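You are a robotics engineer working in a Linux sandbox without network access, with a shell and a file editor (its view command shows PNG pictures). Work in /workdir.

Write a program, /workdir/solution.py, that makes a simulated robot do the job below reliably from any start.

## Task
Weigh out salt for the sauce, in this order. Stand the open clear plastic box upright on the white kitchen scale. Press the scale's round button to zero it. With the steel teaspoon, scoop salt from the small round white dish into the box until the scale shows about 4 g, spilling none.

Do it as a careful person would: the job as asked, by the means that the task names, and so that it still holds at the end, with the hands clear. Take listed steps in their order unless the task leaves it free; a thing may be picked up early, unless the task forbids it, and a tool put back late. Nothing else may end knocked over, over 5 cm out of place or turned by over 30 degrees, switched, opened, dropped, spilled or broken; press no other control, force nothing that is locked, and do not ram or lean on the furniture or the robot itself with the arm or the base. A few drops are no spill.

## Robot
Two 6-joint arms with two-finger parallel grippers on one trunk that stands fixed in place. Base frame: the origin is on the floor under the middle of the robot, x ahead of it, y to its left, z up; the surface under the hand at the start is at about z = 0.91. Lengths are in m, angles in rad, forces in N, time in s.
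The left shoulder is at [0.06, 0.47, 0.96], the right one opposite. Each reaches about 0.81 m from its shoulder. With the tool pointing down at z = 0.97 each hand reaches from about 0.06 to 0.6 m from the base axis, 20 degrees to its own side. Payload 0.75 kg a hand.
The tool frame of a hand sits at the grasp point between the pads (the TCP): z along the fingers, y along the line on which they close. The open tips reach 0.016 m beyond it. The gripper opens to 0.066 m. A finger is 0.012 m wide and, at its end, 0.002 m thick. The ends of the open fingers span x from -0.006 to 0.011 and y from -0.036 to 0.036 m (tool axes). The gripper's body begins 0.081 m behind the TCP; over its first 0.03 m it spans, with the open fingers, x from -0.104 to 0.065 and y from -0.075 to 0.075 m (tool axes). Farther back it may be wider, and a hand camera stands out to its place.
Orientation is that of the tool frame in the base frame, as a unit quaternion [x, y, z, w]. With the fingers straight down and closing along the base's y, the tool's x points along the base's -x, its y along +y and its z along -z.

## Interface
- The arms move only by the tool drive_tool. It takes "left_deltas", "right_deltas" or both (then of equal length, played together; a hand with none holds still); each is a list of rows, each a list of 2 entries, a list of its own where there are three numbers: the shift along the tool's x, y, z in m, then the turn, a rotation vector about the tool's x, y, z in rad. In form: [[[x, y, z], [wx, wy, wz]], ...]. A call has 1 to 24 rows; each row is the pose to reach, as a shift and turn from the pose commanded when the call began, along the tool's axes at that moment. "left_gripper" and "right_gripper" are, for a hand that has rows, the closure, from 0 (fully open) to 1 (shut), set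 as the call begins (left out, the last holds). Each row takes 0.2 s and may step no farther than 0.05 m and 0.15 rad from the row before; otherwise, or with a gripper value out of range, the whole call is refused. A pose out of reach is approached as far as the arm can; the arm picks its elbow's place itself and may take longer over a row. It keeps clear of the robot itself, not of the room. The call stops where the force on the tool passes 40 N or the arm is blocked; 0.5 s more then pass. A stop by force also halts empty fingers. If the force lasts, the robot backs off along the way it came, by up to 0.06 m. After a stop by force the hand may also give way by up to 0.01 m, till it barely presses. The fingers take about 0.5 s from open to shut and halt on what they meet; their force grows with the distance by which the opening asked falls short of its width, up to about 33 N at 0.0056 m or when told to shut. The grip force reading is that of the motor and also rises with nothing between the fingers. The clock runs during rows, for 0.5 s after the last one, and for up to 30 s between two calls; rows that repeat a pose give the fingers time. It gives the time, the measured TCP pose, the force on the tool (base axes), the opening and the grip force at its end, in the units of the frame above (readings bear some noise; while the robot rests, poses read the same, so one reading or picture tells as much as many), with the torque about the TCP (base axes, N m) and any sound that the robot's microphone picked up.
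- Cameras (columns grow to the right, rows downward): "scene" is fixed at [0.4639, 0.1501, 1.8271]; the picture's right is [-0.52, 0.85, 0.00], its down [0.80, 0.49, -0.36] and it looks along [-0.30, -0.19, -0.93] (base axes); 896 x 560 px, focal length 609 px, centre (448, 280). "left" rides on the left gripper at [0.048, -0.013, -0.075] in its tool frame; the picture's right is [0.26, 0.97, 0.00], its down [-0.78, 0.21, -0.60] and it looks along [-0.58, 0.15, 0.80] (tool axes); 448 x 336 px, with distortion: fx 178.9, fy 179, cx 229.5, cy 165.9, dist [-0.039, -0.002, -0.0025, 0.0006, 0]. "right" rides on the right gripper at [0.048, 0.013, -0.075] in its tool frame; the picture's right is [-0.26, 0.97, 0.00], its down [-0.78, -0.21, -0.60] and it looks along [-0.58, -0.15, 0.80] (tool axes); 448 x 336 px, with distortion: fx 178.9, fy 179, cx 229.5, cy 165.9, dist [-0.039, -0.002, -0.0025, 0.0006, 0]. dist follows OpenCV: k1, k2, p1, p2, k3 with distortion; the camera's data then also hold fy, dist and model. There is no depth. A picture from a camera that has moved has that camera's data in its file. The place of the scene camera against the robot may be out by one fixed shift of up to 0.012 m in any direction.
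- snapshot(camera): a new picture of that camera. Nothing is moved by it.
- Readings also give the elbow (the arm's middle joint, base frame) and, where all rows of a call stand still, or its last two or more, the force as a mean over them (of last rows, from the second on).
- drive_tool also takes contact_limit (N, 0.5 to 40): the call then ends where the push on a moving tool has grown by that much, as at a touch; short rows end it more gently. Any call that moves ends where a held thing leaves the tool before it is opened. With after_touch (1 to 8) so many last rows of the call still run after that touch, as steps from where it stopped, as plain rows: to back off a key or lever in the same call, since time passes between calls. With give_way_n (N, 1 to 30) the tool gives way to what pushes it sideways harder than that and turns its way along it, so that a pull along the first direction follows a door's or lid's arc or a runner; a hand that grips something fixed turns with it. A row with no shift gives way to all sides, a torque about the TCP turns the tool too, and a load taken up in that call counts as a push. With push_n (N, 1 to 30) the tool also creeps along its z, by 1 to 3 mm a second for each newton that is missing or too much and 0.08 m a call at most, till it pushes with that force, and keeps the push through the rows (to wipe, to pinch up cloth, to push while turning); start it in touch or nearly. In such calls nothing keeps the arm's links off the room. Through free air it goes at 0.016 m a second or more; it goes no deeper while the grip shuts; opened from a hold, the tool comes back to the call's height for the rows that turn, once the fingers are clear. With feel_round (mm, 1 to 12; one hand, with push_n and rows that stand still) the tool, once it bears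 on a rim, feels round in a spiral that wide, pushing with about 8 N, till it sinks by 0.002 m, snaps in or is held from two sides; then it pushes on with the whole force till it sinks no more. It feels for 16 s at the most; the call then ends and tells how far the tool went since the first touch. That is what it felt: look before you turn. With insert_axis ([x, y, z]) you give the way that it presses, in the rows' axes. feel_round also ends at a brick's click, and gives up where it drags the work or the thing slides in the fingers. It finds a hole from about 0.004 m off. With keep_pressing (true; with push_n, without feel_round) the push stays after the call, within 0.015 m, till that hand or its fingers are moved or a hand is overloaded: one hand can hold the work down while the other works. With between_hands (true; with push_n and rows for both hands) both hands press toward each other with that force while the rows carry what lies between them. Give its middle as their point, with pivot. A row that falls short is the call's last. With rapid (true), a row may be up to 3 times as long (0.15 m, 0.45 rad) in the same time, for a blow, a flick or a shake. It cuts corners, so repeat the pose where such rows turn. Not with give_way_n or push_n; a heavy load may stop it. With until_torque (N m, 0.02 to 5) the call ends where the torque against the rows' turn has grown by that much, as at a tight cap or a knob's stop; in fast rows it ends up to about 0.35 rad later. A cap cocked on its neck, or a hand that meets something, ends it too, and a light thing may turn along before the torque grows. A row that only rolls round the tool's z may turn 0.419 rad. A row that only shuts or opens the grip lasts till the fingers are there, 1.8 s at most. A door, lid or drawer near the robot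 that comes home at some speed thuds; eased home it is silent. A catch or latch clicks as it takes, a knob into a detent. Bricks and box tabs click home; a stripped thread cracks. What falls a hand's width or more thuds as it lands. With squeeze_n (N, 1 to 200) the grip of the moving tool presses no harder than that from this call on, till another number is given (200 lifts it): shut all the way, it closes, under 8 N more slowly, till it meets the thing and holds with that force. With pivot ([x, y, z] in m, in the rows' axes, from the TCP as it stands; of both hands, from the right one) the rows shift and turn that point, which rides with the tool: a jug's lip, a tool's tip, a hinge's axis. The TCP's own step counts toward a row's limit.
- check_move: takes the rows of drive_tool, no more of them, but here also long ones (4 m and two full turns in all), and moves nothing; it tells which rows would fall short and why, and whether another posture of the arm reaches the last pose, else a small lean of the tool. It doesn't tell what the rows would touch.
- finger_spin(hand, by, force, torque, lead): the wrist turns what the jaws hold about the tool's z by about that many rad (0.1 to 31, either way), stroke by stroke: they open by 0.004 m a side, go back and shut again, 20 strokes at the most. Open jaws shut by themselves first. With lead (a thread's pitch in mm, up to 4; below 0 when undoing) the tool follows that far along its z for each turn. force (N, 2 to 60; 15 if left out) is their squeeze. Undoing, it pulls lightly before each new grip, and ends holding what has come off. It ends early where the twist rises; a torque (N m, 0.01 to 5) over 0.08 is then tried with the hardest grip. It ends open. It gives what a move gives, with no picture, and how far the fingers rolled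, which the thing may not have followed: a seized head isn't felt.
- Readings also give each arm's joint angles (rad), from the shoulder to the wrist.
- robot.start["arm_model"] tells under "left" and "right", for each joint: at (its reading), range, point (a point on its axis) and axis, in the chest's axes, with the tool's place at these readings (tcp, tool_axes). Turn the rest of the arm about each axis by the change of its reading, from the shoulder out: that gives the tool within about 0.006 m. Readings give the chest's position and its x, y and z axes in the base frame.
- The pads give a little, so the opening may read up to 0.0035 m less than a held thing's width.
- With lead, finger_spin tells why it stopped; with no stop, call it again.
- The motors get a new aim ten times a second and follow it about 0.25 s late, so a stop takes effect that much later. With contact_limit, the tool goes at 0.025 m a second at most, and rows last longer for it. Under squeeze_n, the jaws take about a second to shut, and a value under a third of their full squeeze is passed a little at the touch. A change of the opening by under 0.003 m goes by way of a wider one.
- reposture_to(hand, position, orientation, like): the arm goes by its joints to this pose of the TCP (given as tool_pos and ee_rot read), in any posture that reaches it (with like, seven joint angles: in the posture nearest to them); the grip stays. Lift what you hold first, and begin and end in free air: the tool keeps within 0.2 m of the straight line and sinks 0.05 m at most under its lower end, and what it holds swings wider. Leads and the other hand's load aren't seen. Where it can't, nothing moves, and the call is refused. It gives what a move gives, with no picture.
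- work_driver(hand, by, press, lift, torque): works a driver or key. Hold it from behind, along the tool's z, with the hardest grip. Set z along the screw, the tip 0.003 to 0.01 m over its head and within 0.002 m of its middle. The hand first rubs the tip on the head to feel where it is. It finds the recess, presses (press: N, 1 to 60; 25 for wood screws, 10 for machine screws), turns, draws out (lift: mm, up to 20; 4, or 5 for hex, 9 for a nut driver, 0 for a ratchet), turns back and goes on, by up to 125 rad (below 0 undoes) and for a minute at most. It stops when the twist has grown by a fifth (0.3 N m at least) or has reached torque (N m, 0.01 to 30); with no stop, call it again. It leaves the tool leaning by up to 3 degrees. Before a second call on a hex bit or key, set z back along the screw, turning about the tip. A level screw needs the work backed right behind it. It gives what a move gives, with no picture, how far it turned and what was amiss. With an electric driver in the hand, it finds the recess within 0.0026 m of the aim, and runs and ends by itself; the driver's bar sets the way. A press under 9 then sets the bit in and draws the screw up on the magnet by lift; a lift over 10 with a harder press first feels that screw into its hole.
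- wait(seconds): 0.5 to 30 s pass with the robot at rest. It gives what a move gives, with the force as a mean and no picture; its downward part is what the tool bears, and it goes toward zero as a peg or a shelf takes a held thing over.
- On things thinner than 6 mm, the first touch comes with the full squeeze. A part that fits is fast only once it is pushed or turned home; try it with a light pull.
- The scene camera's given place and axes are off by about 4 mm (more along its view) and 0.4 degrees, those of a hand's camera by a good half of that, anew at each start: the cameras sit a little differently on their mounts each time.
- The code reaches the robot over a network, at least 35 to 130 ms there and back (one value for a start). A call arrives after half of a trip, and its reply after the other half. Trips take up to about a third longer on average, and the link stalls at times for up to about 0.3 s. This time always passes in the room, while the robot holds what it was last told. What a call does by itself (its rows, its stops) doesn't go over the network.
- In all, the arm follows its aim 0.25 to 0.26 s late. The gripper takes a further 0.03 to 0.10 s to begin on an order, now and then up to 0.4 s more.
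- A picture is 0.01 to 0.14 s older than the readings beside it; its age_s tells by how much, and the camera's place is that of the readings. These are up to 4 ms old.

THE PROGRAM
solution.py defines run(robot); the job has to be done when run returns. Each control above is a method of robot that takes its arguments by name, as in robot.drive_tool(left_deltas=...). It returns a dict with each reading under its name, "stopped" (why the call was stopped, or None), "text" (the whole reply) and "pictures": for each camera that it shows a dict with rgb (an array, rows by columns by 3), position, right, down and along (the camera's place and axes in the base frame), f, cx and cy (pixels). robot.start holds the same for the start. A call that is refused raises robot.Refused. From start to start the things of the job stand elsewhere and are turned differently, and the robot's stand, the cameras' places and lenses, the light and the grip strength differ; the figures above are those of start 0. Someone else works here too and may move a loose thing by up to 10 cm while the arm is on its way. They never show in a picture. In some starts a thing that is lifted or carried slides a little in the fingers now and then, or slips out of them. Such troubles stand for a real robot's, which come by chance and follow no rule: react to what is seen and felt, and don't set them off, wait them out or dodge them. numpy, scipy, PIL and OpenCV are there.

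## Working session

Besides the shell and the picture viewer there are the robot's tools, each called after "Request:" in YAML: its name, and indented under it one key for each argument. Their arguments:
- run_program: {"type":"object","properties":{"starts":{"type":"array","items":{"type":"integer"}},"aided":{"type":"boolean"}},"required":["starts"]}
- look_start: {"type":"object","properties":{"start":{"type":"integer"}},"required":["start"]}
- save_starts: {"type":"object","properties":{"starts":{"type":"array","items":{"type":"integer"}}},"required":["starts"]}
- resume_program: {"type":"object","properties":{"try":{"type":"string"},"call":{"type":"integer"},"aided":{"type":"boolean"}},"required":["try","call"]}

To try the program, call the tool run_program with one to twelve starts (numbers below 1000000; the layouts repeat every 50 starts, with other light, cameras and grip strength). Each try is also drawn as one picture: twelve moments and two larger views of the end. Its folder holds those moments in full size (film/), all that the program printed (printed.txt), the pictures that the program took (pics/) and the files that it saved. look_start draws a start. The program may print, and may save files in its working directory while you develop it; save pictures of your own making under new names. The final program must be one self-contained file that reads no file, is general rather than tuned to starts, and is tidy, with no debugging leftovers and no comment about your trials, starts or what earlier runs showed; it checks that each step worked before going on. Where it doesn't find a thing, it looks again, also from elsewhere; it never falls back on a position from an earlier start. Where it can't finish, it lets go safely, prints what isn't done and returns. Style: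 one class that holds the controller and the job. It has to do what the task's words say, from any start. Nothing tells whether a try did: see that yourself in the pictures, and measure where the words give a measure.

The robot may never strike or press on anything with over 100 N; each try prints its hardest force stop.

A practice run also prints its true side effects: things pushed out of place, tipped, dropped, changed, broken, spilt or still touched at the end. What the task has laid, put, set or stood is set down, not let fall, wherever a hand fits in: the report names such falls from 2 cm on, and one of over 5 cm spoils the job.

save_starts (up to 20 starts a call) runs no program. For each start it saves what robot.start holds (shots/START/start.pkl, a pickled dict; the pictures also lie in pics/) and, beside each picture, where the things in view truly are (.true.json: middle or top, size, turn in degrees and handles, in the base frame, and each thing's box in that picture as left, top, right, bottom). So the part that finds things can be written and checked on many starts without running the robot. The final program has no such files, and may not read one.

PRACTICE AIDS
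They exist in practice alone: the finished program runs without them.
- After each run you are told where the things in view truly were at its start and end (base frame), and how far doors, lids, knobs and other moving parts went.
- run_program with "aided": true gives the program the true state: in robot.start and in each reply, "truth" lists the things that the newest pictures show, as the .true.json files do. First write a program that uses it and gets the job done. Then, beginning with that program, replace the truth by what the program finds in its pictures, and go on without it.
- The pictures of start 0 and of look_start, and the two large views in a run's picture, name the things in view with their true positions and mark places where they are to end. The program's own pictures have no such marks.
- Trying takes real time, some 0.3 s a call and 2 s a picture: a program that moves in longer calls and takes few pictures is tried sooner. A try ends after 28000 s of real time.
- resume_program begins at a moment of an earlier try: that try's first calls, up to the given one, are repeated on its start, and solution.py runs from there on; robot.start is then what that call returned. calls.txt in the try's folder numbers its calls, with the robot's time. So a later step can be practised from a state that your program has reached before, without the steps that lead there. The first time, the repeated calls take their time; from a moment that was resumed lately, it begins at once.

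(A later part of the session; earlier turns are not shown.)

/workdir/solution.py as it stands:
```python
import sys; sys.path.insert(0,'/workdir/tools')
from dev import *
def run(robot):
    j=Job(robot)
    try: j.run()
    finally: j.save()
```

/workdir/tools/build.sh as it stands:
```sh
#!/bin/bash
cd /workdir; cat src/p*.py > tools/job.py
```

Request:
run_program:
  starts: [303,308,310,312,316,319,320,323,325,326,328,331]
  aided: true

```text
start 303: the program ran to its end; ended at 556 s after 298 calls; force stops 0; side effects: none; picture: runs/024_start303/film.png
truly, at the start (base frame, m): food box middle [0.57, -0.244, 0.94], turned 130.0 degrees; kitchen scale pan top [0.518, -0.03, 0.928], turned -90.0 degrees; kitchen scale tare button middle [0.414, -0.085, 0.929], slid to -0.0 (shut 0.0, open 0.002); teaspoon middle [0.619, 0.24, 0.917], turned 76.0 degrees; salt dish middle [0.52, 0.12, 0.933], turned 80.0 degrees; kitchen scale middle [0.5, -0.03, 0.919], turned -90.0 degrees
truly, at the end (base frame, m): food box middle [0.517, -0.03, 0.958], turned 91.0 degrees; kitchen scale pan top [0.518, -0.03, 0.928], turned -90.0 degrees; kitchen scale tare button middle [0.414, -0.085, 0.929], slid to -0.0 (shut 0.0, open 0.002); teaspoon middle [0.618, 0.238, 0.917], turned 80.0 degrees; salt dish middle [0.52, 0.12, 0.933], turned 80.0 degrees
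truly, parts that move: kitchen scale tare button slides from 0 (shut) to 2 (open) mm: -0 at the start, -0 to 1 on the way, -0 at the end; top sink unit drawer slides from 0 (shut) to 475 (open) mm: 0 at the start, 0 to 0 on the way, 0 at the end; tap lever turns from 0 (shut) to 40 (open) degrees: 0 at the start, 0 to 0 on the way, 0 at the end; tap spout turns from 0 (shut) to 60 (open) degrees: 0 at the start, 0 to 0 on the way, 0 at the end
The scale shows 4 g.

start 308: the program ran to its end; ended at 688 s after 381 calls; force stops 0; side effects: none; picture: runs/024_start308/film.png
truly, at the start (base frame, m): food box middle [0.484, -0.222, 0.94], turned 178.0 degrees; kitchen scale pan top [0.468, -0.03, 0.928], turned -90.0 degrees; kitchen scale tare button middle [0.364, -0.085, 0.929], slid to -0.0 (shut 0.0, open 0.002); teaspoon middle [0.55, 0.167, 0.917], turned 114.0 degrees; salt dish middle [0.366, 0.192, 0.933], turned 92.0 degrees; kitchen scale middle [0.45, -0.03, 0.919], turned -90.0 degrees; top sink unit drawer middle [0.525, -0.08, 0.788], slid to 0.0 (shut 0.0, open 0.475)
truly, at the end (base frame, m): food box middle [0.469, -0.028, 0.958], turned -89.0 degrees; kitchen scale pan top [0.468, -0.03, 0.928], turned -90.0 degrees; kitchen scale tare button middle [0.364, -0.085, 0.929], slid to -0.0 (shut 0.0, open 0.002); teaspoon middle [0.551, 0.164, 0.917], turned 114.0 degrees; salt dish middle [0.366, 0.192, 0.933], turned 92.0 degrees
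truly, parts that move: kitchen scale tare button slides from 0 (shut) to 2 (open) mm: -0 at the start, -0 to 1.2 on the way, -0 at the end; top sink unit drawer slides from 0 (shut) to 475 (open) mm: 0 at the start, 0 to 0 on the way, 0 at the end; tap lever turns from 0 (shut) to 40 (open) degrees: 0 at the start, 0 to 0 on the way, 0 at the end; second sink unit drawer slides from 0 (shut) to 475 (open) mm: 0 at the start, 0 to 0 on the way, 0 at the end
The scale shows 4 g.

start 310: the program ran to its end; ended at 585 s after 334 calls; force stops 0; side effects: none; picture: runs/024_start310/film.png
truly, at the start (base frame, m): food box middle [0.346, -0.278, 0.94], turned -154.0 degrees; kitchen scale pan top [0.418, -0.03, 0.928], turned -90.0 degrees; kitchen scale tare button middle [0.314, -0.085, 0.929], slid to -0.0 (shut 0.0, open 0.002); teaspoon middle [0.419, 0.22, 0.917], turned 70.0 degrees; salt dish middle [0.272, 0.142, 0.933], turned 93.0 degrees; kitchen scale middle [0.4, -0.03, 0.919], turned -90.0 degrees; top sink unit drawer middle [0.475, -0.08, 0.788], slid to 0.0 (shut 0.0, open 0.475); dish brush middle [0.648, -0.13, 0.93], turned -85.0 degrees
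truly, at the end (base frame, m): food box middle [0.418, -0.027, 0.958], turned -89.0 degrees; kitchen scale pan top [0.418, -0.03, 0.928], turned -90.0 degrees; kitchen scale tare button middle [0.314, -0.085, 0.929], slid to -0.0 (shut 0.0, open 0.002); teaspoon middle [0.419, 0.22, 0.917], turned 70.0 degrees; salt dish middle [0.272, 0.142, 0.933], turned 93.0 degrees
truly, parts that move: kitchen scale tare button slides from 0 (shut) to 2 (open) mm: -0 at the start, -0 to 2 on the way, -0 at the end; top sink unit drawer slides from 0 (shut) to 475 (open) mm: 0 at the start, 0 to 0 on the way, 0 at the end; tap lever turns from 0 (shut) to 40 (open) degrees: 0 at the start, 0 to 0 on the way, 0 at the end; tap spout turns from 0 (shut) to 60 (open) degrees: 0 at the start, 0 to 0 on the way, 0 at the end; second sink unit drawer slides from 0 (shut) to 475 (open) mm: 0 at the start, 0 to 0 on the way, 0 at the end
The scale shows 4 g.

start 312: the program ran to its end; ended at 541 s after 292 calls; force stops 0; side effects: none; picture: runs/024_start312/film.png
truly, at the start (base frame, m): food box middle [0.396, -0.24, 0.94], turned 81.0 degrees; kitchen scale pan top [0.418, -0.03, 0.928], turned -90.0 degrees; kitchen scale tare button middle [0.314, -0.085, 0.929], slid to -0.0 (shut 0.0, open 0.002); teaspoon middle [0.386, 0.245, 0.917], turned -32.0 degrees; salt dish middle [0.464, 0.126, 0.933], turned 80.0 degrees; kitchen scale middle [0.4, -0.03, 0.919], turned -90.0 degrees; top sink unit drawer middle [0.475, -0.08, 0.788], slid to 0.0 (shut 0.0, open 0.475); dish brush middle [0.648, -0.13, 0.93], turned -85.0 degrees
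truly, at the end (base frame, m): food box middle [0.414, -0.031, 0.958], turned 91.0 degrees; kitchen scale pan top [0.418, -0.03, 0.928], turned -90.0 degrees; kitchen scale tare button middle [0.314, -0.085, 0.929], slid to -0.0 (shut 0.0, open 0.002); teaspoon middle [0.385, 0.245, 0.917], turned -32.0 degrees; salt dish middle [0.464, 0.126, 0.933], turned 80.0 degrees
truly, parts that move: kitchen scale tare button slides from 0 (shut) to 2 (open) mm: -0 at the start, -0 to 1.5 on the way, -0 at the end; top sink unit drawer slides from 0 (shut) to 475 (open) mm: 0 at the start, 0 to 0 on the way, 0 at the end; tap lever turns from 0 (shut) to 40 (open) degrees: 0 at the start, 0 to 0 on the way, 0 at the end; tap spout turns from 0 (shut) to 60 (open) degrees: 0 at the start, 0 to 0 on the way, 0 at the end
The scale shows 4 g.

start 316: the program ran to its end; ended at 789 s after 447 calls; force stops 0; side effects: none; picture: runs/024_start316/film.png
truly, at the start (base frame, m): food box middle [0.437, -0.243, 0.94], turned 158.0 degrees; kitchen scale pan top [0.418, 0.02, 0.928], turned -90.0 degrees; kitchen scale tare button middle [0.314, -0.035, 0.929], slid to -0.0 (shut 0.0, open 0.002); teaspoon middle [0.442, 0.299, 0.917], turned -180.0 degrees; salt dish middle [0.479, 0.213, 0.933], turned -68.0 degrees; kitchen scale middle [0.4, 0.02, 0.919], turned -90.0 degrees; top sink unit drawer middle [0.475, -0.03, 0.788], slid to 0.0 (shut 0.0, open 0.475); dish brush middle [0.648, -0.08, 0.93], turned -85.0 degrees
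truly, at the end (base frame, m): food box middle [0.416, 0.024, 0.958], turned -89.0 degrees; kitchen scale pan top [0.418, 0.02, 0.928], turned -90.0 degrees; kitchen scale tare button middle [0.314, -0.035, 0.929], slid to -0.0 (shut 0.0, open 0.002); teaspoon middle [0.443, 0.298, 0.917], turned -180.0 degrees; salt dish middle [0.479, 0.213, 0.933], turned -68.0 degrees; tap spout middle [0.7, 0.625, 1.182], turned to 0.0 degrees (shut 0.0, open 60.0)
truly, parts that move: kitchen scale tare button slides from 0 (shut) to 2 (open) mm: -0 at the start, -0 to 1.7 on the way, -0 at the end; top sink unit drawer slides from 0 (shut) to 475 (open) mm: 0 at the start, 0 to 0 on the way, 0 at the end; tap spout turns from 0 (shut) to 60 (open) degrees: 0 at the start, 0 to 0 on the way, 0 at the end; tap lever turns from 0 (shut) to 40 (open) degrees: 0 at the start, 0 to 0 on the way, 0 at the end
Trying again: the box was moved
The scale shows 4 g.

start 319: the program ran to its end; ended at 557 s after 289 calls; force stops 0; side effects: none; picture: runs/024_start319/film.png
truly, at the start (base frame, m): food box middle [0.367, -0.247, 0.94], turned 119.0 degrees; kitchen scale pan top [0.418, -0.03, 0.928], turned -90.0 degrees; kitchen scale tare button middle [0.314, -0.085, 0.929], slid to -0.0 (shut 0.0, open 0.002); teaspoon middle [0.298, 0.228, 0.917], turned 5.0 degrees; salt dish middle [0.47, 0.126, 0.933], turned -178.0 degrees; kitchen scale middle [0.4, -0.03, 0.919], turned -90.0 degrees; top sink unit drawer middle [0.475, -0.08, 0.788], slid to 0.0 (shut 0.0, open 0.475); dish brush middle [0.648, -0.13, 0.93], turned -85.0 degrees
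truly, at the end (base frame, m): food box middle [0.418, -0.031, 0.958], turned 89.0 degrees; kitchen scale pan top [0.418, -0.03, 0.928], turned -90.0 degrees; kitchen scale tare button middle [0.314, -0.085, 0.929], slid to -0.0 (shut 0.0, open 0.002); teaspoon middle [0.299, 0.228, 0.917], turned 5.0 degrees; salt dish middle [0.47, 0.126, 0.933], turned -178.0 degrees; tap spout middle [0.7, 0.575, 1.182], turned to 0.0 degrees (shut 0.0, open 60.0)
truly, parts that move: kitchen scale tare button slides from 0 (shut) to 2 (open) mm: -0 at the start, -0 to 1 on the way, -0 at the end; top sink unit drawer slides from 0 (shut) to 475 (open) mm: 0 at the start, 0 to 0 on the way, 0 at the end; tap lever turns from 0 (shut) to 40 (open) degrees: 0 at the start, 0 to 0 on the way, 0 at the end; tap spout turns from 0 (shut) to 60 (open) degrees: 0 at the start, 0 to 0 on the way, 0 at the end
Trying again: the spoon was moved
The scale shows 4 g.

start 320: the program ran to its end; ended at 355 s after 182 calls; force stops 0; side effects: none; picture: runs/024_start320/film.png
truly, at the start (base frame, m): food box middle [0.462, -0.143, 0.94], turned -169.0 degrees; kitchen scale pan top [0.418, 0.02, 0.928], turned -90.0 degrees; kitchen scale tare button middle [0.314, -0.035, 0.929], slid to -0.0 (shut 0.0, open 0.002); teaspoon middle [0.324, 0.287, 0.917], turned -31.0 degrees; salt dish middle [0.494, 0.197, 0.933], turned -116.0 degrees; kitchen scale middle [0.4, 0.02, 0.919], turned -90.0 degrees; top sink unit drawer middle [0.475, -0.03, 0.788], slid to 0.0 (shut 0.0, open 0.475)
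truly, at the end (base frame, m): food box middle [0.416, 0.024, 0.958], turned -90.0 degrees; kitchen scale pan top [0.418, 0.02, 0.928], turned -90.0 degrees; kitchen scale tare button middle [0.314, -0.035, 0.929], slid to -0.0 (shut 0.0, open 0.002); teaspoon middle [0.321, 0.287, 0.917], turned -31.0 degrees; salt dish middle [0.494, 0.197, 0.933], turned -115.0 degrees
truly, parts that move: kitchen scale tare button slides from 0 (shut) to 2 (open) mm: -0 at the start, -0 to 0.8 on the way, -0 at the end; top sink unit drawer slides from 0 (shut) to 475 (open) mm: 0 at the start, 0 to 0 on the way, 0 at the end; tap lever turns from 0 (shut) to 40 (open) degrees: 0 at the start, 0 to 0 on the way, 0 at the end; second sink unit drawer slides from 0 (shut) to 475 (open) mm: 0 at the start, 0 to 0 on the way, 0 at the end
The scale shows 4 g.

start 323: the program ran to its end; ended at 609 s after 344 calls; force stops 0; side effects: none; picture: runs/024_start323/film.png
truly, at the start (base frame, m): food box middle [0.468, -0.281, 0.94], turned 5.0 degrees; kitchen scale pan top [0.418, -0.03, 0.928], turned -90.0 degrees; kitchen scale tare button middle [0.314, -0.085, 0.929], slid to -0.0 (shut 0.0, open 0.002); teaspoon middle [0.443, 0.235, 0.917], turned -20.0 degrees; salt dish middle [0.323, 0.12, 0.933], turned 176.0 degrees; kitchen scale middle [0.4, -0.03, 0.919], turned -90.0 degrees; top sink unit drawer middle [0.475, -0.08, 0.788], slid to 0.0 (shut 0.0, open 0.475); dish brush middle [0.648, -0.13, 0.93], turned -85.0 degrees
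truly, at the end (base frame, m): food box middle [0.418, -0.029, 0.958], turned 90.0 degrees; kitchen scale pan top [0.418, -0.03, 0.928], turned -90.0 degrees; kitchen scale tare button middle [0.314, -0.085, 0.929], slid to -0.0 (shut 0.0, open 0.002); teaspoon middle [0.443, 0.235, 0.917], turned -20.0 degrees; salt dish middle [0.323, 0.12, 0.933], turned 176.0 degrees; tap spout middle [0.7, 0.575, 1.182], turned to 0.0 degrees (shut 0.0, open 60.0)
truly, parts that move: kitchen scale tare button slides from 0 (shut) to 2 (open) mm: -0 at the start, -0 to 2 on the way, -0 at the end; top sink unit drawer slides from 0 (shut) to 475 (open) mm: 0 at the start, 0 to 0 on the way, 0 at the end; tap spout turns from 0 (shut) to 60 (open) degrees: 0 at the start, 0 to 0 on the way, 0 at the end; tap lever turns from 0 (shut) to 40 (open) degrees: 0 at the start, 0 to 0 on the way, 0 at the end
Trying again: the box was moved
The scale shows 4 g.

start 325: the program ran to its end; ended at 505 s after 267 calls; force stops 0; side effects: none; picture: runs/024_start325/film.png
truly, at the start (base frame, m): food box middle [0.446, -0.266, 0.94], turned 149.0 degrees; kitchen scale pan top [0.468, -0.08, 0.928], turned -90.0 degrees; kitchen scale tare button middle [0.364, -0.135, 0.929], slid to -0.0 (shut 0.0, open 0.002); teaspoon middle [0.306, 0.169, 0.917], turned -92.0 degrees; salt dish middle [0.49, 0.081, 0.933], turned -11.0 degrees; kitchen scale middle [0.45, -0.08, 0.919], turned -90.0 degrees; top sink unit drawer middle [0.525, -0.13, 0.788], slid to 0.0 (shut 0.0, open 0.475)
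truly, at the end (base frame, m): food box middle [0.468, -0.082, 0.958], turned 90.0 degrees; kitchen scale pan top [0.468, -0.08, 0.928], turned -90.0 degrees; kitchen scale tare button middle [0.364, -0.135, 0.929], slid to -0.0 (shut 0.0, open 0.002); teaspoon middle [0.308, 0.177, 0.917], turned -92.0 degrees; salt dish middle [0.49, 0.081, 0.933], turned -11.0 degrees
truly, parts that move: kitchen scale tare button slides from 0 (shut) to 2 (open) mm: -0 at the start, -0 to 1.7 on the way, -0 at the end; top sink unit drawer slides from 0 (shut) to 475 (open) mm: 0 at the start, 0 to 0 on the way, 0 at the end; tap spout turns from 0 (shut) to 60 (open) degrees: 0 at the start, 0 to 0 on the way, 0 at the end; tap lever turns from 0 (shut) to 40 (open) degrees: 0 at the start, 0 to 0 on the way, 0 at the end
Trying again: the box was moved
Trying again: the spoon was moved
The scale shows 4 g.

start 326: the program ran to its end; ended at 514 s after 277 calls; force stops 0; side effects: none; picture: runs/024_start326/film.png
truly, at the start (base frame, m): food box middle [0.501, -0.243, 0.94], turned -160.0 degrees; kitchen scale pan top [0.468, 0.02, 0.928], turned -90.0 degrees; kitchen scale tare button middle [0.364, -0.035, 0.929], slid to -0.0 (shut 0.0, open 0.002); teaspoon middle [0.495, 0.298, 0.917], turned 37.0 degrees; salt dish middle [0.319, 0.197, 0.933], turned -81.0 degrees; kitchen scale middle [0.45, 0.02, 0.919], turned -90.0 degrees; top sink unit drawer middle [0.525, -0.03, 0.788], slid to 0.0 (shut 0.0, open 0.475)
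truly, at the end (base frame, m): food box middle [0.47, 0.022, 0.958], turned -90.0 degrees; kitchen scale pan top [0.468, 0.02, 0.928], turned -90.0 degrees; kitchen scale tare button middle [0.364, -0.035, 0.929], slid to -0.0 (shut 0.0, open 0.002); teaspoon middle [0.483, 0.287, 0.917], turned 36.0 degrees; salt dish middle [0.318, 0.199, 0.933], turned -81.0 degrees
truly, parts that move: kitchen scale tare button slides from 0 (shut) to 2 (open) mm: -0 at the start, -0 to 1 on the way, -0 at the end; top sink unit drawer slides from 0 (shut) to 475 (open) mm: 0 at the start, 0 to 0 on the way, 0 at the end; tap lever turns from 0 (shut) to 40 (open) degrees: 0 at the start, 0 to 0 on the way, 0 at the end; tap spout turns from 0 (shut) to 60 (open) degrees: 0 at the start, 0 to 0 on the way, 0 at the end; second sink unit drawer slides from 0 (shut) to 475 (open) mm: 0 at the start, 0 to 0 on the way, 0 at the end
The scale shows 4 g.

start 328: the program ran to its end; ended at 734 s after 408 calls; force stops 0; side effects: none; picture: runs/024_start328/film.png
truly, at the start (base frame, m): food box middle [0.48, -0.29, 0.94], turned 172.0 degrees; kitchen scale pan top [0.418, -0.08, 0.928], turned -90.0 degrees; kitchen scale tare button middle [0.314, -0.135, 0.929], slid to -0.0 (shut 0.0, open 0.002); teaspoon middle [0.507, 0.172, 0.917], turned 38.0 degrees; salt dish middle [0.349, 0.082, 0.933], turned -25.0 degrees; kitchen scale middle [0.4, -0.08, 0.919], turned -90.0 degrees; top sink unit drawer middle [0.475, -0.13, 0.788], slid to 0.0 (shut 0.0, open 0.475); dish brush middle [0.648, -0.18, 0.93], turned -85.0 degrees
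truly, at the end (base frame, m): food box middle [0.418, -0.08, 0.958], turned 90.0 degrees; kitchen scale pan top [0.418, -0.08, 0.928], turned -90.0 degrees; kitchen scale tare button middle [0.314, -0.135, 0.929], slid to -0.0 (shut 0.0, open 0.002); teaspoon middle [0.507, 0.172, 0.917], turned 38.0 degrees; salt dish middle [0.349, 0.082, 0.933], turned -25.0 degrees; tap spout middle [0.7, 0.525, 1.182], turned to 0.0 degrees (shut 0.0, open 60.0)
truly, parts that move: kitchen scale tare button slides from 0 (shut) to 2 (open) mm: -0 at the start, -0 to 0.8 on the way, -0 at the end; top sink unit drawer slides from 0 (shut) to 475 (open) mm: 0 at the start, 0 to 0 on the way, 0 at the end; tap spout turns from 0 (shut) to 60 (open) degrees: 0 at the start, 0 to 0 on the way, 0 at the end; tap lever turns from 0 (shut) to 40 (open) degrees: 0 at the start, 0 to 0 on the way, 0 at the end
Trying again: the box was moved
The scale shows 4 g.

start 331: the program ran to its end; ended at 577 s after 308 calls; force stops 0; side effects: none; picture: runs/024_start331/film.png
truly, at the start (base frame, m): food box middle [0.332, -0.284, 0.94], turned 64.0 degrees; kitchen scale pan top [0.468, -0.08, 0.928], turned -90.0 degrees; kitchen scale tare button middle [0.364, -0.135, 0.929], slid to -0.0 (shut 0.0, open 0.002); teaspoon middle [0.3, 0.19, 0.917], turned -95.0 degrees; salt dish middle [0.493, 0.086, 0.933], turned 97.0 degrees; kitchen scale middle [0.45, -0.08, 0.919], turned -90.0 degrees; top sink unit drawer middle [0.525, -0.13, 0.788], slid to 0.0 (shut 0.0, open 0.475); dish brush middle [0.698, -0.18, 0.93], turned -85.0 degrees
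truly, at the end (base frame, m): food box middle [0.467, -0.079, 0.958], turned 90.0 degrees; kitchen scale pan top [0.468, -0.08, 0.928], turned -90.0 degrees; kitchen scale tare button middle [0.364, -0.135, 0.929], slid to -0.0 (shut 0.0, open 0.002); teaspoon middle [0.299, 0.19, 0.917], turned -95.0 degrees; salt dish middle [0.493, 0.086, 0.933], turned 97.0 degrees
truly, parts that move: kitchen scale tare button slides from 0 (shut) to 2 (open) mm: -0 at the start, -0 to 1 on the way, -0 at the end; top sink unit drawer slides from 0 (shut) to 475 (open) mm: 0 at the start, 0 to 0 on the way, 0 at the end; tap spout turns from 0 (shut) to 60 (open) degrees: 0 at the start, 0 to 0 on the way, 0 at the end; second sink unit drawer slides from 0 (shut) to 475 (open) mm: 0 at the start, 0 to 0 on the way, 0 at the end; tap lever turns from 0 (shut) to 40 (open) degrees: 0 at the start, 0 to 0 on the way, 0 at the end
The scale shows 4 g.
```

```bash
cd /workdir; tools/build.sh; cp tools/job.py solution.py; wc -l solution.py; cat tmp/k2.txt; python3 -c "import ast;ast.parse(open('solution.py').read())"; grep -n "open(\|pickle\|truth\|import " solution.py
```

```text
1562 solution.py
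8:from itertools import product
9:from types import SimpleNamespace as Record
11:import cv2
12:import numpy as np
13:from numpy.linalg import inv, norm
14:from scipy.optimize import least_squares, minimize
15:from scipy.spatial.transform import Rotation
```

```bash
cd /workdir; sed -n 1,420p solution.py
```

```text
"""Weigh about 4 g of salt into the clear box on the kitchen scale.

The arms' readings are several degrees off, so every hand picture is matched
against the scene picture on the counter's speckled top, and the joint offsets
and camera mounts are fitted to these matches. All poses below are true poses
in the base frame, as 4 x 4 matrices.
"""
from itertools import product
from types import SimpleNamespace as Record

import cv2
import numpy as np
from numpy.linalg import inv, norm
from scipy.optimize import least_squares, minimize
from scipy.spatial.transform import Rotation

HANDS = ("left", "right")
OTHER = {"left": "right", "right": "left"}
JOINTS = [0, 1, 3, 4, 5, 6]            # the readings that belong to real joints
EX, EY, EZ = np.eye(3)
COUNTER = 0.91
WORK_MIDDLE = np.c_[np.eye(4)[:, :3], [0.47, 0.0, COUNTER, 1.0]]
WORK_REACH, MAP_STEP = np.array([0.27, 0.42]), 0.002

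# How far each joint stays behind its aim when it rises (row 0) or falls (row 1).
FRICTION_LAG = np.radians([[-0.2, -0.6, -0.3, -0.1, -0.15, -0.3],
                           [0.0, 1.2, 0.45, 0.3, 0.35, 0.05]])
# Expected size of the errors: joint offsets, camera mount, arm's foot; scene camera.
ARM_SPREAD = np.r_[[0.03, 0.03, 0.03, 0.05, 0.05, 0.05], [0.002] * 3, [0.003] * 3,
                   [0.001] * 3, [0.001] * 3]
SCENE_SPREAD = np.r_[[0.008] * 3, [0.006] * 3]
KEPT_FIRST, KEPT_LAST = 6, 10          # pictures whose matches stay in the fit

ROW_TIME = 0.2
FULL_OPENING, BOX_OPENING = 0.066, 0.030
EMPTY_GAP = 0.0007                     # shut fingers that read less hold nothing
EDGEWISE_GAP = 0.004                   # a spoon that reads less has twisted onto its side
SAFE_HEIGHT = COUNTER + 0.11           # above everything that belongs to the job
TRAVEL_ROOM = 0.035                    # kept between a travelling hand and the things
BOX_LIFT = 0.068                       # of the carried box over the counter
CARRY_HEIGHT = 0.120                   # of the spoon's tip over the counter
TARGET_GRAMS, LEAST_BOX_GRAMS = 4, 20
SCOOP_DEPTHS = (0.012, 0.013, 0.015)   # for one, two and more missing grams
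# The left hand's poses for the survey (x, y, z, yaw, lean, roll); the right one mirrors them.
SURVEY_POSES = [(0.33, 0.24, 1.10, 0.0, -0.25, 0.0), (0.36, 0.10, 1.09, -0.9, 0.1, 0.2),
                (0.44, 0.14, 1.09, -2.0, 0.0, 0.3), (0.47, 0.26, 1.09, -0.3, 0.2, -0.2),
                (0.45, 0.24, 1.08, 1.2, -0.1, -0.3), (0.36, 0.22, 1.08, -2.9, -0.2, 0.0)]
# The right hand's poses for reading the display (yaw, lean, x, y, z), in the scale's frame.
DISPLAY_POSES = [(0.15, 0.4, -0.100, -0.085, 0.090), (0.0, 0.4, -0.120, -0.090, 0.120),
                 (1.3, 0.45, -0.090, -0.075, 0.122)]

# The things: rounded rectangles in their own frames, whose origin lies under their middle.
SHAPES = {
    "scale": Record(half_x=0.110, half_y=0.085, corner=0.015, height=0.018),
    "box": Record(half_x=0.080, half_y=0.0445, corner=0.021, height=0.061, wall=0.008),
    "dish": Record(half_x=0.0445, half_y=0.0445, corner=0.0445, height=0.046, wall=0.0055),
    "spoon": Record(half_x=0.070, half_y=0.014, corner=0.014, height=0.014),
}
PAN = np.array([0.018, 0.0, 0.018])    # on the scale, whose x points away from the display
BUTTON = np.array([-0.086, -0.055, 0.021])
DISPLAY = np.array([-0.086, 0.0, 0.018])
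# The spoon's x points to its bowl. The handle: x, half width, height.
HANDLE = np.array([[-0.070, 0.002, 0.002], [-0.066, 0.0044, 0.0018], [-0.055, 0.0047, 0.0018],
                   [-0.040, 0.0044, 0.0033], [-0.020, 0.0036, 0.0068], [0.0, 0.0027, 0.0105],
                   [0.015, 0.0022, 0.0127], [0.024, 0.0026, 0.0112]])
HANDLE_PINCH = -0.026                  # where it is best held
HANDLE_TAPER = 0.07                    # width gained per length, toward the end
HANDLE_LEVER = 0.064                   # how far the hand sees the end move per radian of dip
BOWL_MIDDLE = np.array([0.0475, 0.0, 0.0098])
BOWL_SIZE = np.array([0.0225, 0.0145, 0.0095])
SPOON_TIP = BOWL_MIDDLE + EX * BOWL_SIZE
SALT_LEVEL = 0.028
# A stroke through the salt: the tip's way past the dish's middle, its height over the salt,
# the share of the stroke's depth by which it sinks, and the spoon's pitch in degrees.
STROKE = np.array([[-0.002, 0.004, 0.0, 40], [0.007, 0.0, 0.7, 40], [0.016, 0.0, 1.0, 38],
                   [0.025, 0.0, 1.0, 32], [0.029, 0.0, 0.66, 25], [0.030, 0.003, 0.0, 14],
                   [0.026, 0.029, 0.0, 0]])
FLAT_MOVES = np.diag([0.001, 0.001, 0, 0, 0, 0.015])[[0, 1, 5]]
FINGER_END = np.array([0.005, 0.0, 0.015])      # the middle of the fingers' end, in the tool's frame

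# The display's characters as strokes; a point is a column and a row, in base 36.
GLYPHS = {
    "0": "40 61 73 86 87 7a 6c 4d 2c 1a 07 06 13 21 40",
    "1": "13 50 5d/1d 8d",
    "2": "03 11 40 71 83 76 29 0d 8d",
    "3": "03 11 40 71 83 75 46 36/46 77 89 7c 4d 1c 0a",
    "4": "7d 70 60 09 0a 9a",
    "5": "80 10 16 35 55 76 89 7c 4d 1c 0a",
    "6": "82 71 40 11 05 09 1c 4d 7c 89 76 45 16 08",
    "7": "00 80 55 39 3d",
    "8": "46 15 03 11 40 71 83 75 46 17 09 1c 4d 7c 89 77 46",
    "9": "0b 1c 4d 7c 88 84 71 40 11 04 17 48 77 85",
    "-": "59 89",
    "g": "83 8e 7h 4i 1h/86 64 33 15 08 1b 3d 6c 8a",
}


# ---------------------------------------------------------------- geometry

def rot(vector):
    return cv2.Rodrigues(np.asarray(vector, float))[0]


def rotvec(matrix):
    return Rotation.from_matrix(matrix).as_rotvec()


def pose(rotation=np.eye(3), position=(0, 0, 0)):
    result = np.eye(4)
    result[:3, :3], result[:3, 3] = rotation, position
    return result


def small_pose(six):
    return pose(rot(six[3:]), six[:3])


def moved(frame, shift):
    return pose(frame[:3, :3], frame[:3, 3] + shift)


def apply(frame, points):
    return np.asarray(points) @ frame[:3, :3].T + frame[:3, 3]


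def unit(vector):
    return np.asarray(vector) / norm(vector, axis=-1, keepdims=True)


def wrap(angle):
    return (angle + np.pi) % (2 * np.pi) - np.pi


def nearest_rotation(matrix):
    u, _, v = np.linalg.svd(matrix)
    return u @ v


def angle_about(axis, first, second):
    """The turn about the axis that brings the first vector over the second."""
    across = first @ second - (axis @ first) * (axis @ second)
    return np.arctan2(axis @ np.cross(first, second), across)


def attitude(yaw, pitch=0.0, roll=0.0):
    """Axes whose x heads along yaw, dips by pitch and is rolled about itself."""
    return rot(EZ * yaw) @ rot(EY * pitch) @ rot(EX * roll)


def tool_down(yaw, lean=0.0, roll=0.0):
    """Tool axes: fingers down and leaning toward yaw, the way the hand camera looks."""
    return rot(EZ * yaw) @ rot(EX * roll) @ rot(-EY * lean) @ np.diag([-1.0, 1.0, -1.0])


def heading(frame):
    return np.arctan2(frame[1, 0], frame[0, 0])


def gap_between(first, second):
    """Distance and angle between two poses."""
    return norm(first[:3, 3] - second[:3, 3]), norm(rotvec(first[:3, :3].T @ second[:3, :3]))


def blend(first, second, share):
    turn = rotvec(first[:3, :3].T @ second[:3, :3])
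    return pose(first[:3, :3] @ rot(turn * share), first[:3, 3] + (second - first)[:3, 3] * share)


def forward(arm, joints):
    """The tool's pose by the maker's model."""
    frame = np.eye(4)
    for axis, point, angle in zip(arm.axis, arm.point, joints - arm.at):
        turn = rot(axis * angle)
        frame = frame @ pose(turn, point - turn @ point)
    return frame @ arm.home


def inverse(arm, frame):
    """The joints for a pose by the maker's model (elbow up), or None beyond reach."""
    shoulder, elbow, wrist = arm.point[[1, 2, 4]]
    upper, fore, axis = elbow - shoulder, wrist - elbow, arm.axis
    reach = apply(frame @ inv(arm.home), wrist) - shoulder
    bend = (reach @ reach - upper @ upper - fore @ fore) / (2 * norm(upper) * norm(fore))
    if abs(bend) > 1:
        return None
    a = angle_about(axis[0], upper + fore, reach)
    c = np.arccos(bend) - angle_about(axis[2], upper, fore)
    b = angle_about(axis[1], upper + rot(axis[2] * c) @ fore, rot(-axis[0] * a) @ reach)
    rest = (rot(axis[0] * a) @ rot(axis[1] * b) @ rot(axis[2] * c)).T @ frame[:3, :3]
    fingers = arm.home[:3, 2]
    e = np.arccos(np.clip(unit(fore) @ rest[:, 2], -1, 1)) - angle_about(axis[4], fore, fingers)
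    d = angle_about(axis[3], rot(axis[4] * e) @ fingers, rest[:, 2])
    f = angle_about(axis[5], arm.home[:3, 0], (rot(axis[3] * d) @ rot(axis[4] * e)).T @ rest[:, 0])
    return wrap(arm.at + [a, b, c, d, e, f])


def true_tool(arm, joints, errors=None):
    errors = arm.errors if errors is None else errors
    return small_pose(errors[12:]) @ forward(arm, joints + errors[:6])


def true_camera(arm, joints, errors=None):
    errors = arm.errors if errors is None else errors
    return true_tool(arm, joints, errors) @ small_pose(errors[6:12]) @ arm.mount


def joints_for(arm, frame, margin=0.05):
    """The readings at which the tool truly has this pose, or None if too near a limit."""
    joints = inverse(arm, inv(small_pose(arm.errors[12:])) @ frame)
    if joints is None:
        return None
    joints = joints - arm.errors[:6]
    return joints if joint_room(arm, joints) >= margin else None


def joint_room(arm, joints):
    """The angle to the nearest joint limit, the stretched elbow or the straight wrist."""
    return min((joints - arm.range[:, 0]).min(), (arm.range[:, 1] - joints).min(),
               0.5 * (joints[2] - 0.3), joints[4] - 0.2)


# ----------------------------------------------------------------- cameras

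def make_view(picture):
    axes = nearest_rotation(np.c_[picture["right"], picture["down"], picture["along"]])
    lens = np.array([[picture["f"], 0, picture["cx"] - 0.5],
                     [0, picture.get("fy", picture["f"]), picture["cy"] - 0.5], [0, 0, 1.0]])
    given = pose(axes, picture["position"])
    rgb = np.asarray(picture["rgb"], np.float32)
    return Record(rgb=rgb, given=given, frame=given, lens=lens, free=np.ones(rgb.shape[:2], np.float32),
                  dist=np.array(picture.get("dist", np.zeros(5)), float))


def project(view, points, frame=None):
    """Pixels of base-frame points; what is behind or far beside the lens falls outside."""
    frame = view.frame if frame is None else frame
    local = (np.asarray(points) - frame[:3, 3]) @ frame[:3, :3]
    depth = np.maximum(local[..., 2], 1e-4)
    x, y = local[..., 0] / depth, local[..., 1] / depth
    outside = (x * x + y * y > 4.5) | (depth < 0.005)
    r2 = np.minimum(x * x + y * y, 4.5)
    k1, k2, p1, p2, k3 = view.dist
    radial = 1 + r2 * (k1 + r2 * (k2 + r2 * k3))
    bent = np.stack([x * radial + 2 * p1 * x * y + p2 * (r2 + 2 * x * x),
                     y * radial + 2 * p2 * x * y + p1 * (r2 + 2 * y * y)], -1)
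    return np.where(outside[..., None], -1e3, bent * view.lens[[0, 1], [0, 1]] + view.lens[:2, 2])


def lens_rays(view, pixels):
    flat = cv2.undistortPointsIter(np.asarray(pixels, float).reshape(-1, 1, 2), view.lens, view.dist,
                                   None, None, (cv2.TERM_CRITERIA_COUNT, 20, 0)).reshape(-1, 2)
    return np.c_[flat, np.ones(len(flat))]


def on_plane(frame, rays, height):
    rays = rays @ frame[:3, :3].T
    return frame[:3, 3] + rays * ((height - frame[2, 3]) / rays[:, 2:])


def grid(frame, half_x, half_y, step):
    """Points that cover the frame's x-y plane, rows along its x."""
    x, y = (step * np.arange(-round(half / step), round(half / step) + 1) for half in (half_x, half_y))
    return apply(frame, np.stack(np.broadcast_arrays(x[:, None], y[None, :], 0.0), -1))


def sample(view, points, image=None):
    """The picture's values at base-frame points, and whether each is in free sight."""
    pixels = project(view, points).astype(np.float32)
    flat = pixels.reshape(-1, pixels.shape[-2], 2)
    image = view.rgb if image is None else image
    values = cv2.remap(image, flat, None, cv2.INTER_LINEAR, borderMode=cv2.BORDER_REPLICATE)
    seen = cv2.remap(view.free, flat, None, cv2.INTER_LINEAR) > 0.99
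    return values.reshape(pixels.shape[:-1] + image.shape[2:]), seen.reshape(pixels.shape[:-1])


def smooth(image, sigma, seen=None):
    if seen is None:
        return cv2.GaussianBlur(image, (0, 0), sigma)
    weight = seen.astype(np.float32)
    return smooth(image * weight, sigma) / (smooth(weight, sigma) + 1e-4)


def speckle(rgb, seen):
    """The fine texture, freed of light and shade, and its strength."""
    grey = np.log(rgb.mean(2) + 8)
    fine = smooth(grey, 1.0, seen) - smooth(grey, 4.0, seen)
    strength = np.sqrt(smooth(fine * fine, 7.0, seen))
    return (fine / (strength + 0.03) * seen).astype(np.float32), strength * seen


def match_counter(view, scene, search):
    """Pixels of a hand picture and the counter's points that the scene picture has for them."""
    step, half = 0.00125, 12
    height = view.frame[2, 3] - COUNTER
    span = min(2.0 * height + 0.03, 0.36)
    border = span + search * step
    points = grid(pose(position=[*view.frame[:2, 3], COUNTER]), border, border, step)
    rgb, seen = sample(view, points)
    seen &= norm(points[..., :2] - view.frame[:2, 3], axis=-1) < span
    near, strength = speckle(rgb, seen)
    far, _ = speckle(*sample(scene, points))
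    whole = cv2.erode(seen.astype(np.uint8), np.ones((2 * half + 1,) * 2)) > 0
    reach = half + search
    pairs = []
    for i in range(reach, len(points) - reach, half):
        for j in range(reach, len(points) - reach, half):
            if not whole[i, j] or strength[i, j] < 0.03:
                continue
            score = cv2.matchTemplate(far[i - reach:i + reach + 1, j - reach:j + reach + 1],
                                      near[i - half:i + half + 1, j - half:j + half + 1],
                                      cv2.TM_CCOEFF_NORMED)
            a, b = np.unravel_index(score.argmax(), score.shape)
            if score[a, b] > 0.5 and 0 < a < 2 * search and 0 < b < 2 * search:
                shift = [a - search + summit(score[a - 1:a + 2, b]),
                         b - search + summit(score[a, b - 1:b + 2]), 0]
                pairs.append([points[i, j], points[i, j] + step * np.array(shift)])
    if len(pairs) < 15:
        return None
    pairs = np.array(pairs)
    _, agree = cv2.findHomography(pairs[:, 0, :2] / step, pairs[:, 1, :2] / step, cv2.RANSAC,
                                  2.0 if search > 10 else 0.9, maxIters=4000)
    pairs = pairs[agree.ravel() > 0]
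    return (project(view, pairs[:, 0]), pairs[:, 1]) if len(pairs) >= 15 else None


def summit(three):
    """Where a parabola through three samples peaks, from the middle one."""
    return 0.5 * (three[0] - three[2]) / (three[0] - 2 * three[1] + three[2] - 1e-9)


def fit_camera(view, pixels, points, spread):
    """The camera's pose that fits the matches, held near its present one."""
    def misfit(six):
        errors = project(view, points, view.frame @ small_pose(six * spread)) - pixels
        return np.r_[errors.ravel() / 0.5, six]
    return view.frame @ small_pose(least_squares(misfit, np.zeros(6), loss="soft_l1").x * spread)


# ------------------------------------------------------------------ shapes

def eased(distance, angle, speed, spin):
    """Shares of a move, one for each row, slow at both ends."""
    count = int(max(distance / speed, angle / spin) / ROW_TIME) + 1
    shares = np.arange(1, count + 1) / count
    return shares - 0.5 * np.sin(2 * np.pi * shares) / (2 * np.pi)


def joint_steps(start, end, longest=0.1):
    """Joint readings on the straight way to the end, one for each row."""
    count = int(np.abs((end - start) * [1.5, 1.5, 1.5, 1, 1, 1]).max() / longest) + 1
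    return np.linspace(start, end, count + 1)[1:]


def best_of(plans, complaint):
    """The plan that is worth most, without the worth that leads it."""
    if not plans:
        raise RuntimeError(complaint)
    return max(plans, key=lambda plan: plan[0])[1:]


def outline_distance(points, shape):
    """Signed distance, seen from above, from a rounded rectangle (negative inside)."""
    beyond = np.abs(points[..., :2]) - (np.array([shape.half_x, shape.half_y]) - shape.corner)
    return norm(np.maximum(beyond, 0), axis=-1) + np.minimum(beyond.max(-1), 0) - shape.corner


def block(near, far, spacing=0.015):
    """Points in a tapered block between two cuts, each (z, x from, x to, y from, y to)."""
    cuts = np.linspace(near, far, int(abs(near[0] - far[0]) / spacing) + 2)
    return np.array([[x, y, z] for z, x0, x1, y0, y1 in cuts
                     for x in np.linspace(x0, x1, int((x1 - x0) / spacing) + 2)
                     for y in np.linspace(y0, y1, int((y1 - y0) / spacing) + 2)])


FINGER = np.vstack([block((0.015, -0.001, 0.011, 0.0, 0.003), (-0.035, -0.025, 0.024, 0.004, 0.027)),
                    block((-0.035, -0.025, 0.024, 0.004, 0.027), (-0.072, -0.042, 0.028, 0.007, 0.032))])
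HAND_BODY = np.vstack([block((z0, *sides), (z1, *sides), 0.025) for z0, z1, *sides in [
    (-0.075, -0.12, -0.04, 0.028, -0.08, 0.08), (-0.08, -0.105, 0.035, 0.066, -0.028, 0.028),
    (-0.09, -0.15, -0.12, -0.05, -0.025, 0.025), (-0.12, -0.23, -0.04, 0.03, -0.04, 0.04)]])


def finger_points(opening):
    one = FINGER + EY * opening / 2
    return np.vstack([one, one * [1, -1, 1]])


def spoon_outline(on_handle, on_bowl):
    """Points round the spoon's edge, in the frame of the spoon lying on the counter."""
    x = np.linspace(HANDLE[0, 0], HANDLE[-1, 0], on_handle)
    side = np.c_[x, np.interp(x, HANDLE[:, 0], HANDLE[:, 1]), np.interp(x, HANDLE[:, 0], HANDLE[:, 2])]
    turn = np.linspace(2.75, -2.75, on_bowl)
    rim = BOWL_MIDDLE + np.c_[np.cos(turn), np.sin(turn), 0 * turn] * BOWL_SIZE
    return np.vstack([side, rim, side[::-1] * [1, -1, 1]])


def spoon_points():
    """The spoon's edge and the underside of its bowl."""
    edge = spoon_outline(12, 24)
    rim = edge[12:36] - BOWL_MIDDLE
    return np.vstack([edge] + [BOWL_MIDDLE + rim * share - EZ * BOWL_SIZE * (1 - share ** 2)
                               for share in (0.0, 0.4, 0.7)])


def box_points():
    shape = SHAPES["box"]
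    return np.vstack([rounded_outline(shape.half_x - inset, shape.half_y - inset, 0.015, height, 0.02)
                      for inset, height in ((0.0, shape.height), (0.009, 0.0))])


def lifted_box(place):
    """The box's pose over a place, at the height at which it is carried."""
    return moved(place, EZ * (COUNTER + BOX_LIFT - place[2, 3]))


def fingers_at(axes, point, opening):
    """The tool's pose with the fingers' end over a point, reaching down to its height."""
    place = point - axes @ FINGER_END
    return pose(axes, [*place[:2], point[2] - (finger_points(opening) @ axes[2]).min()])
```

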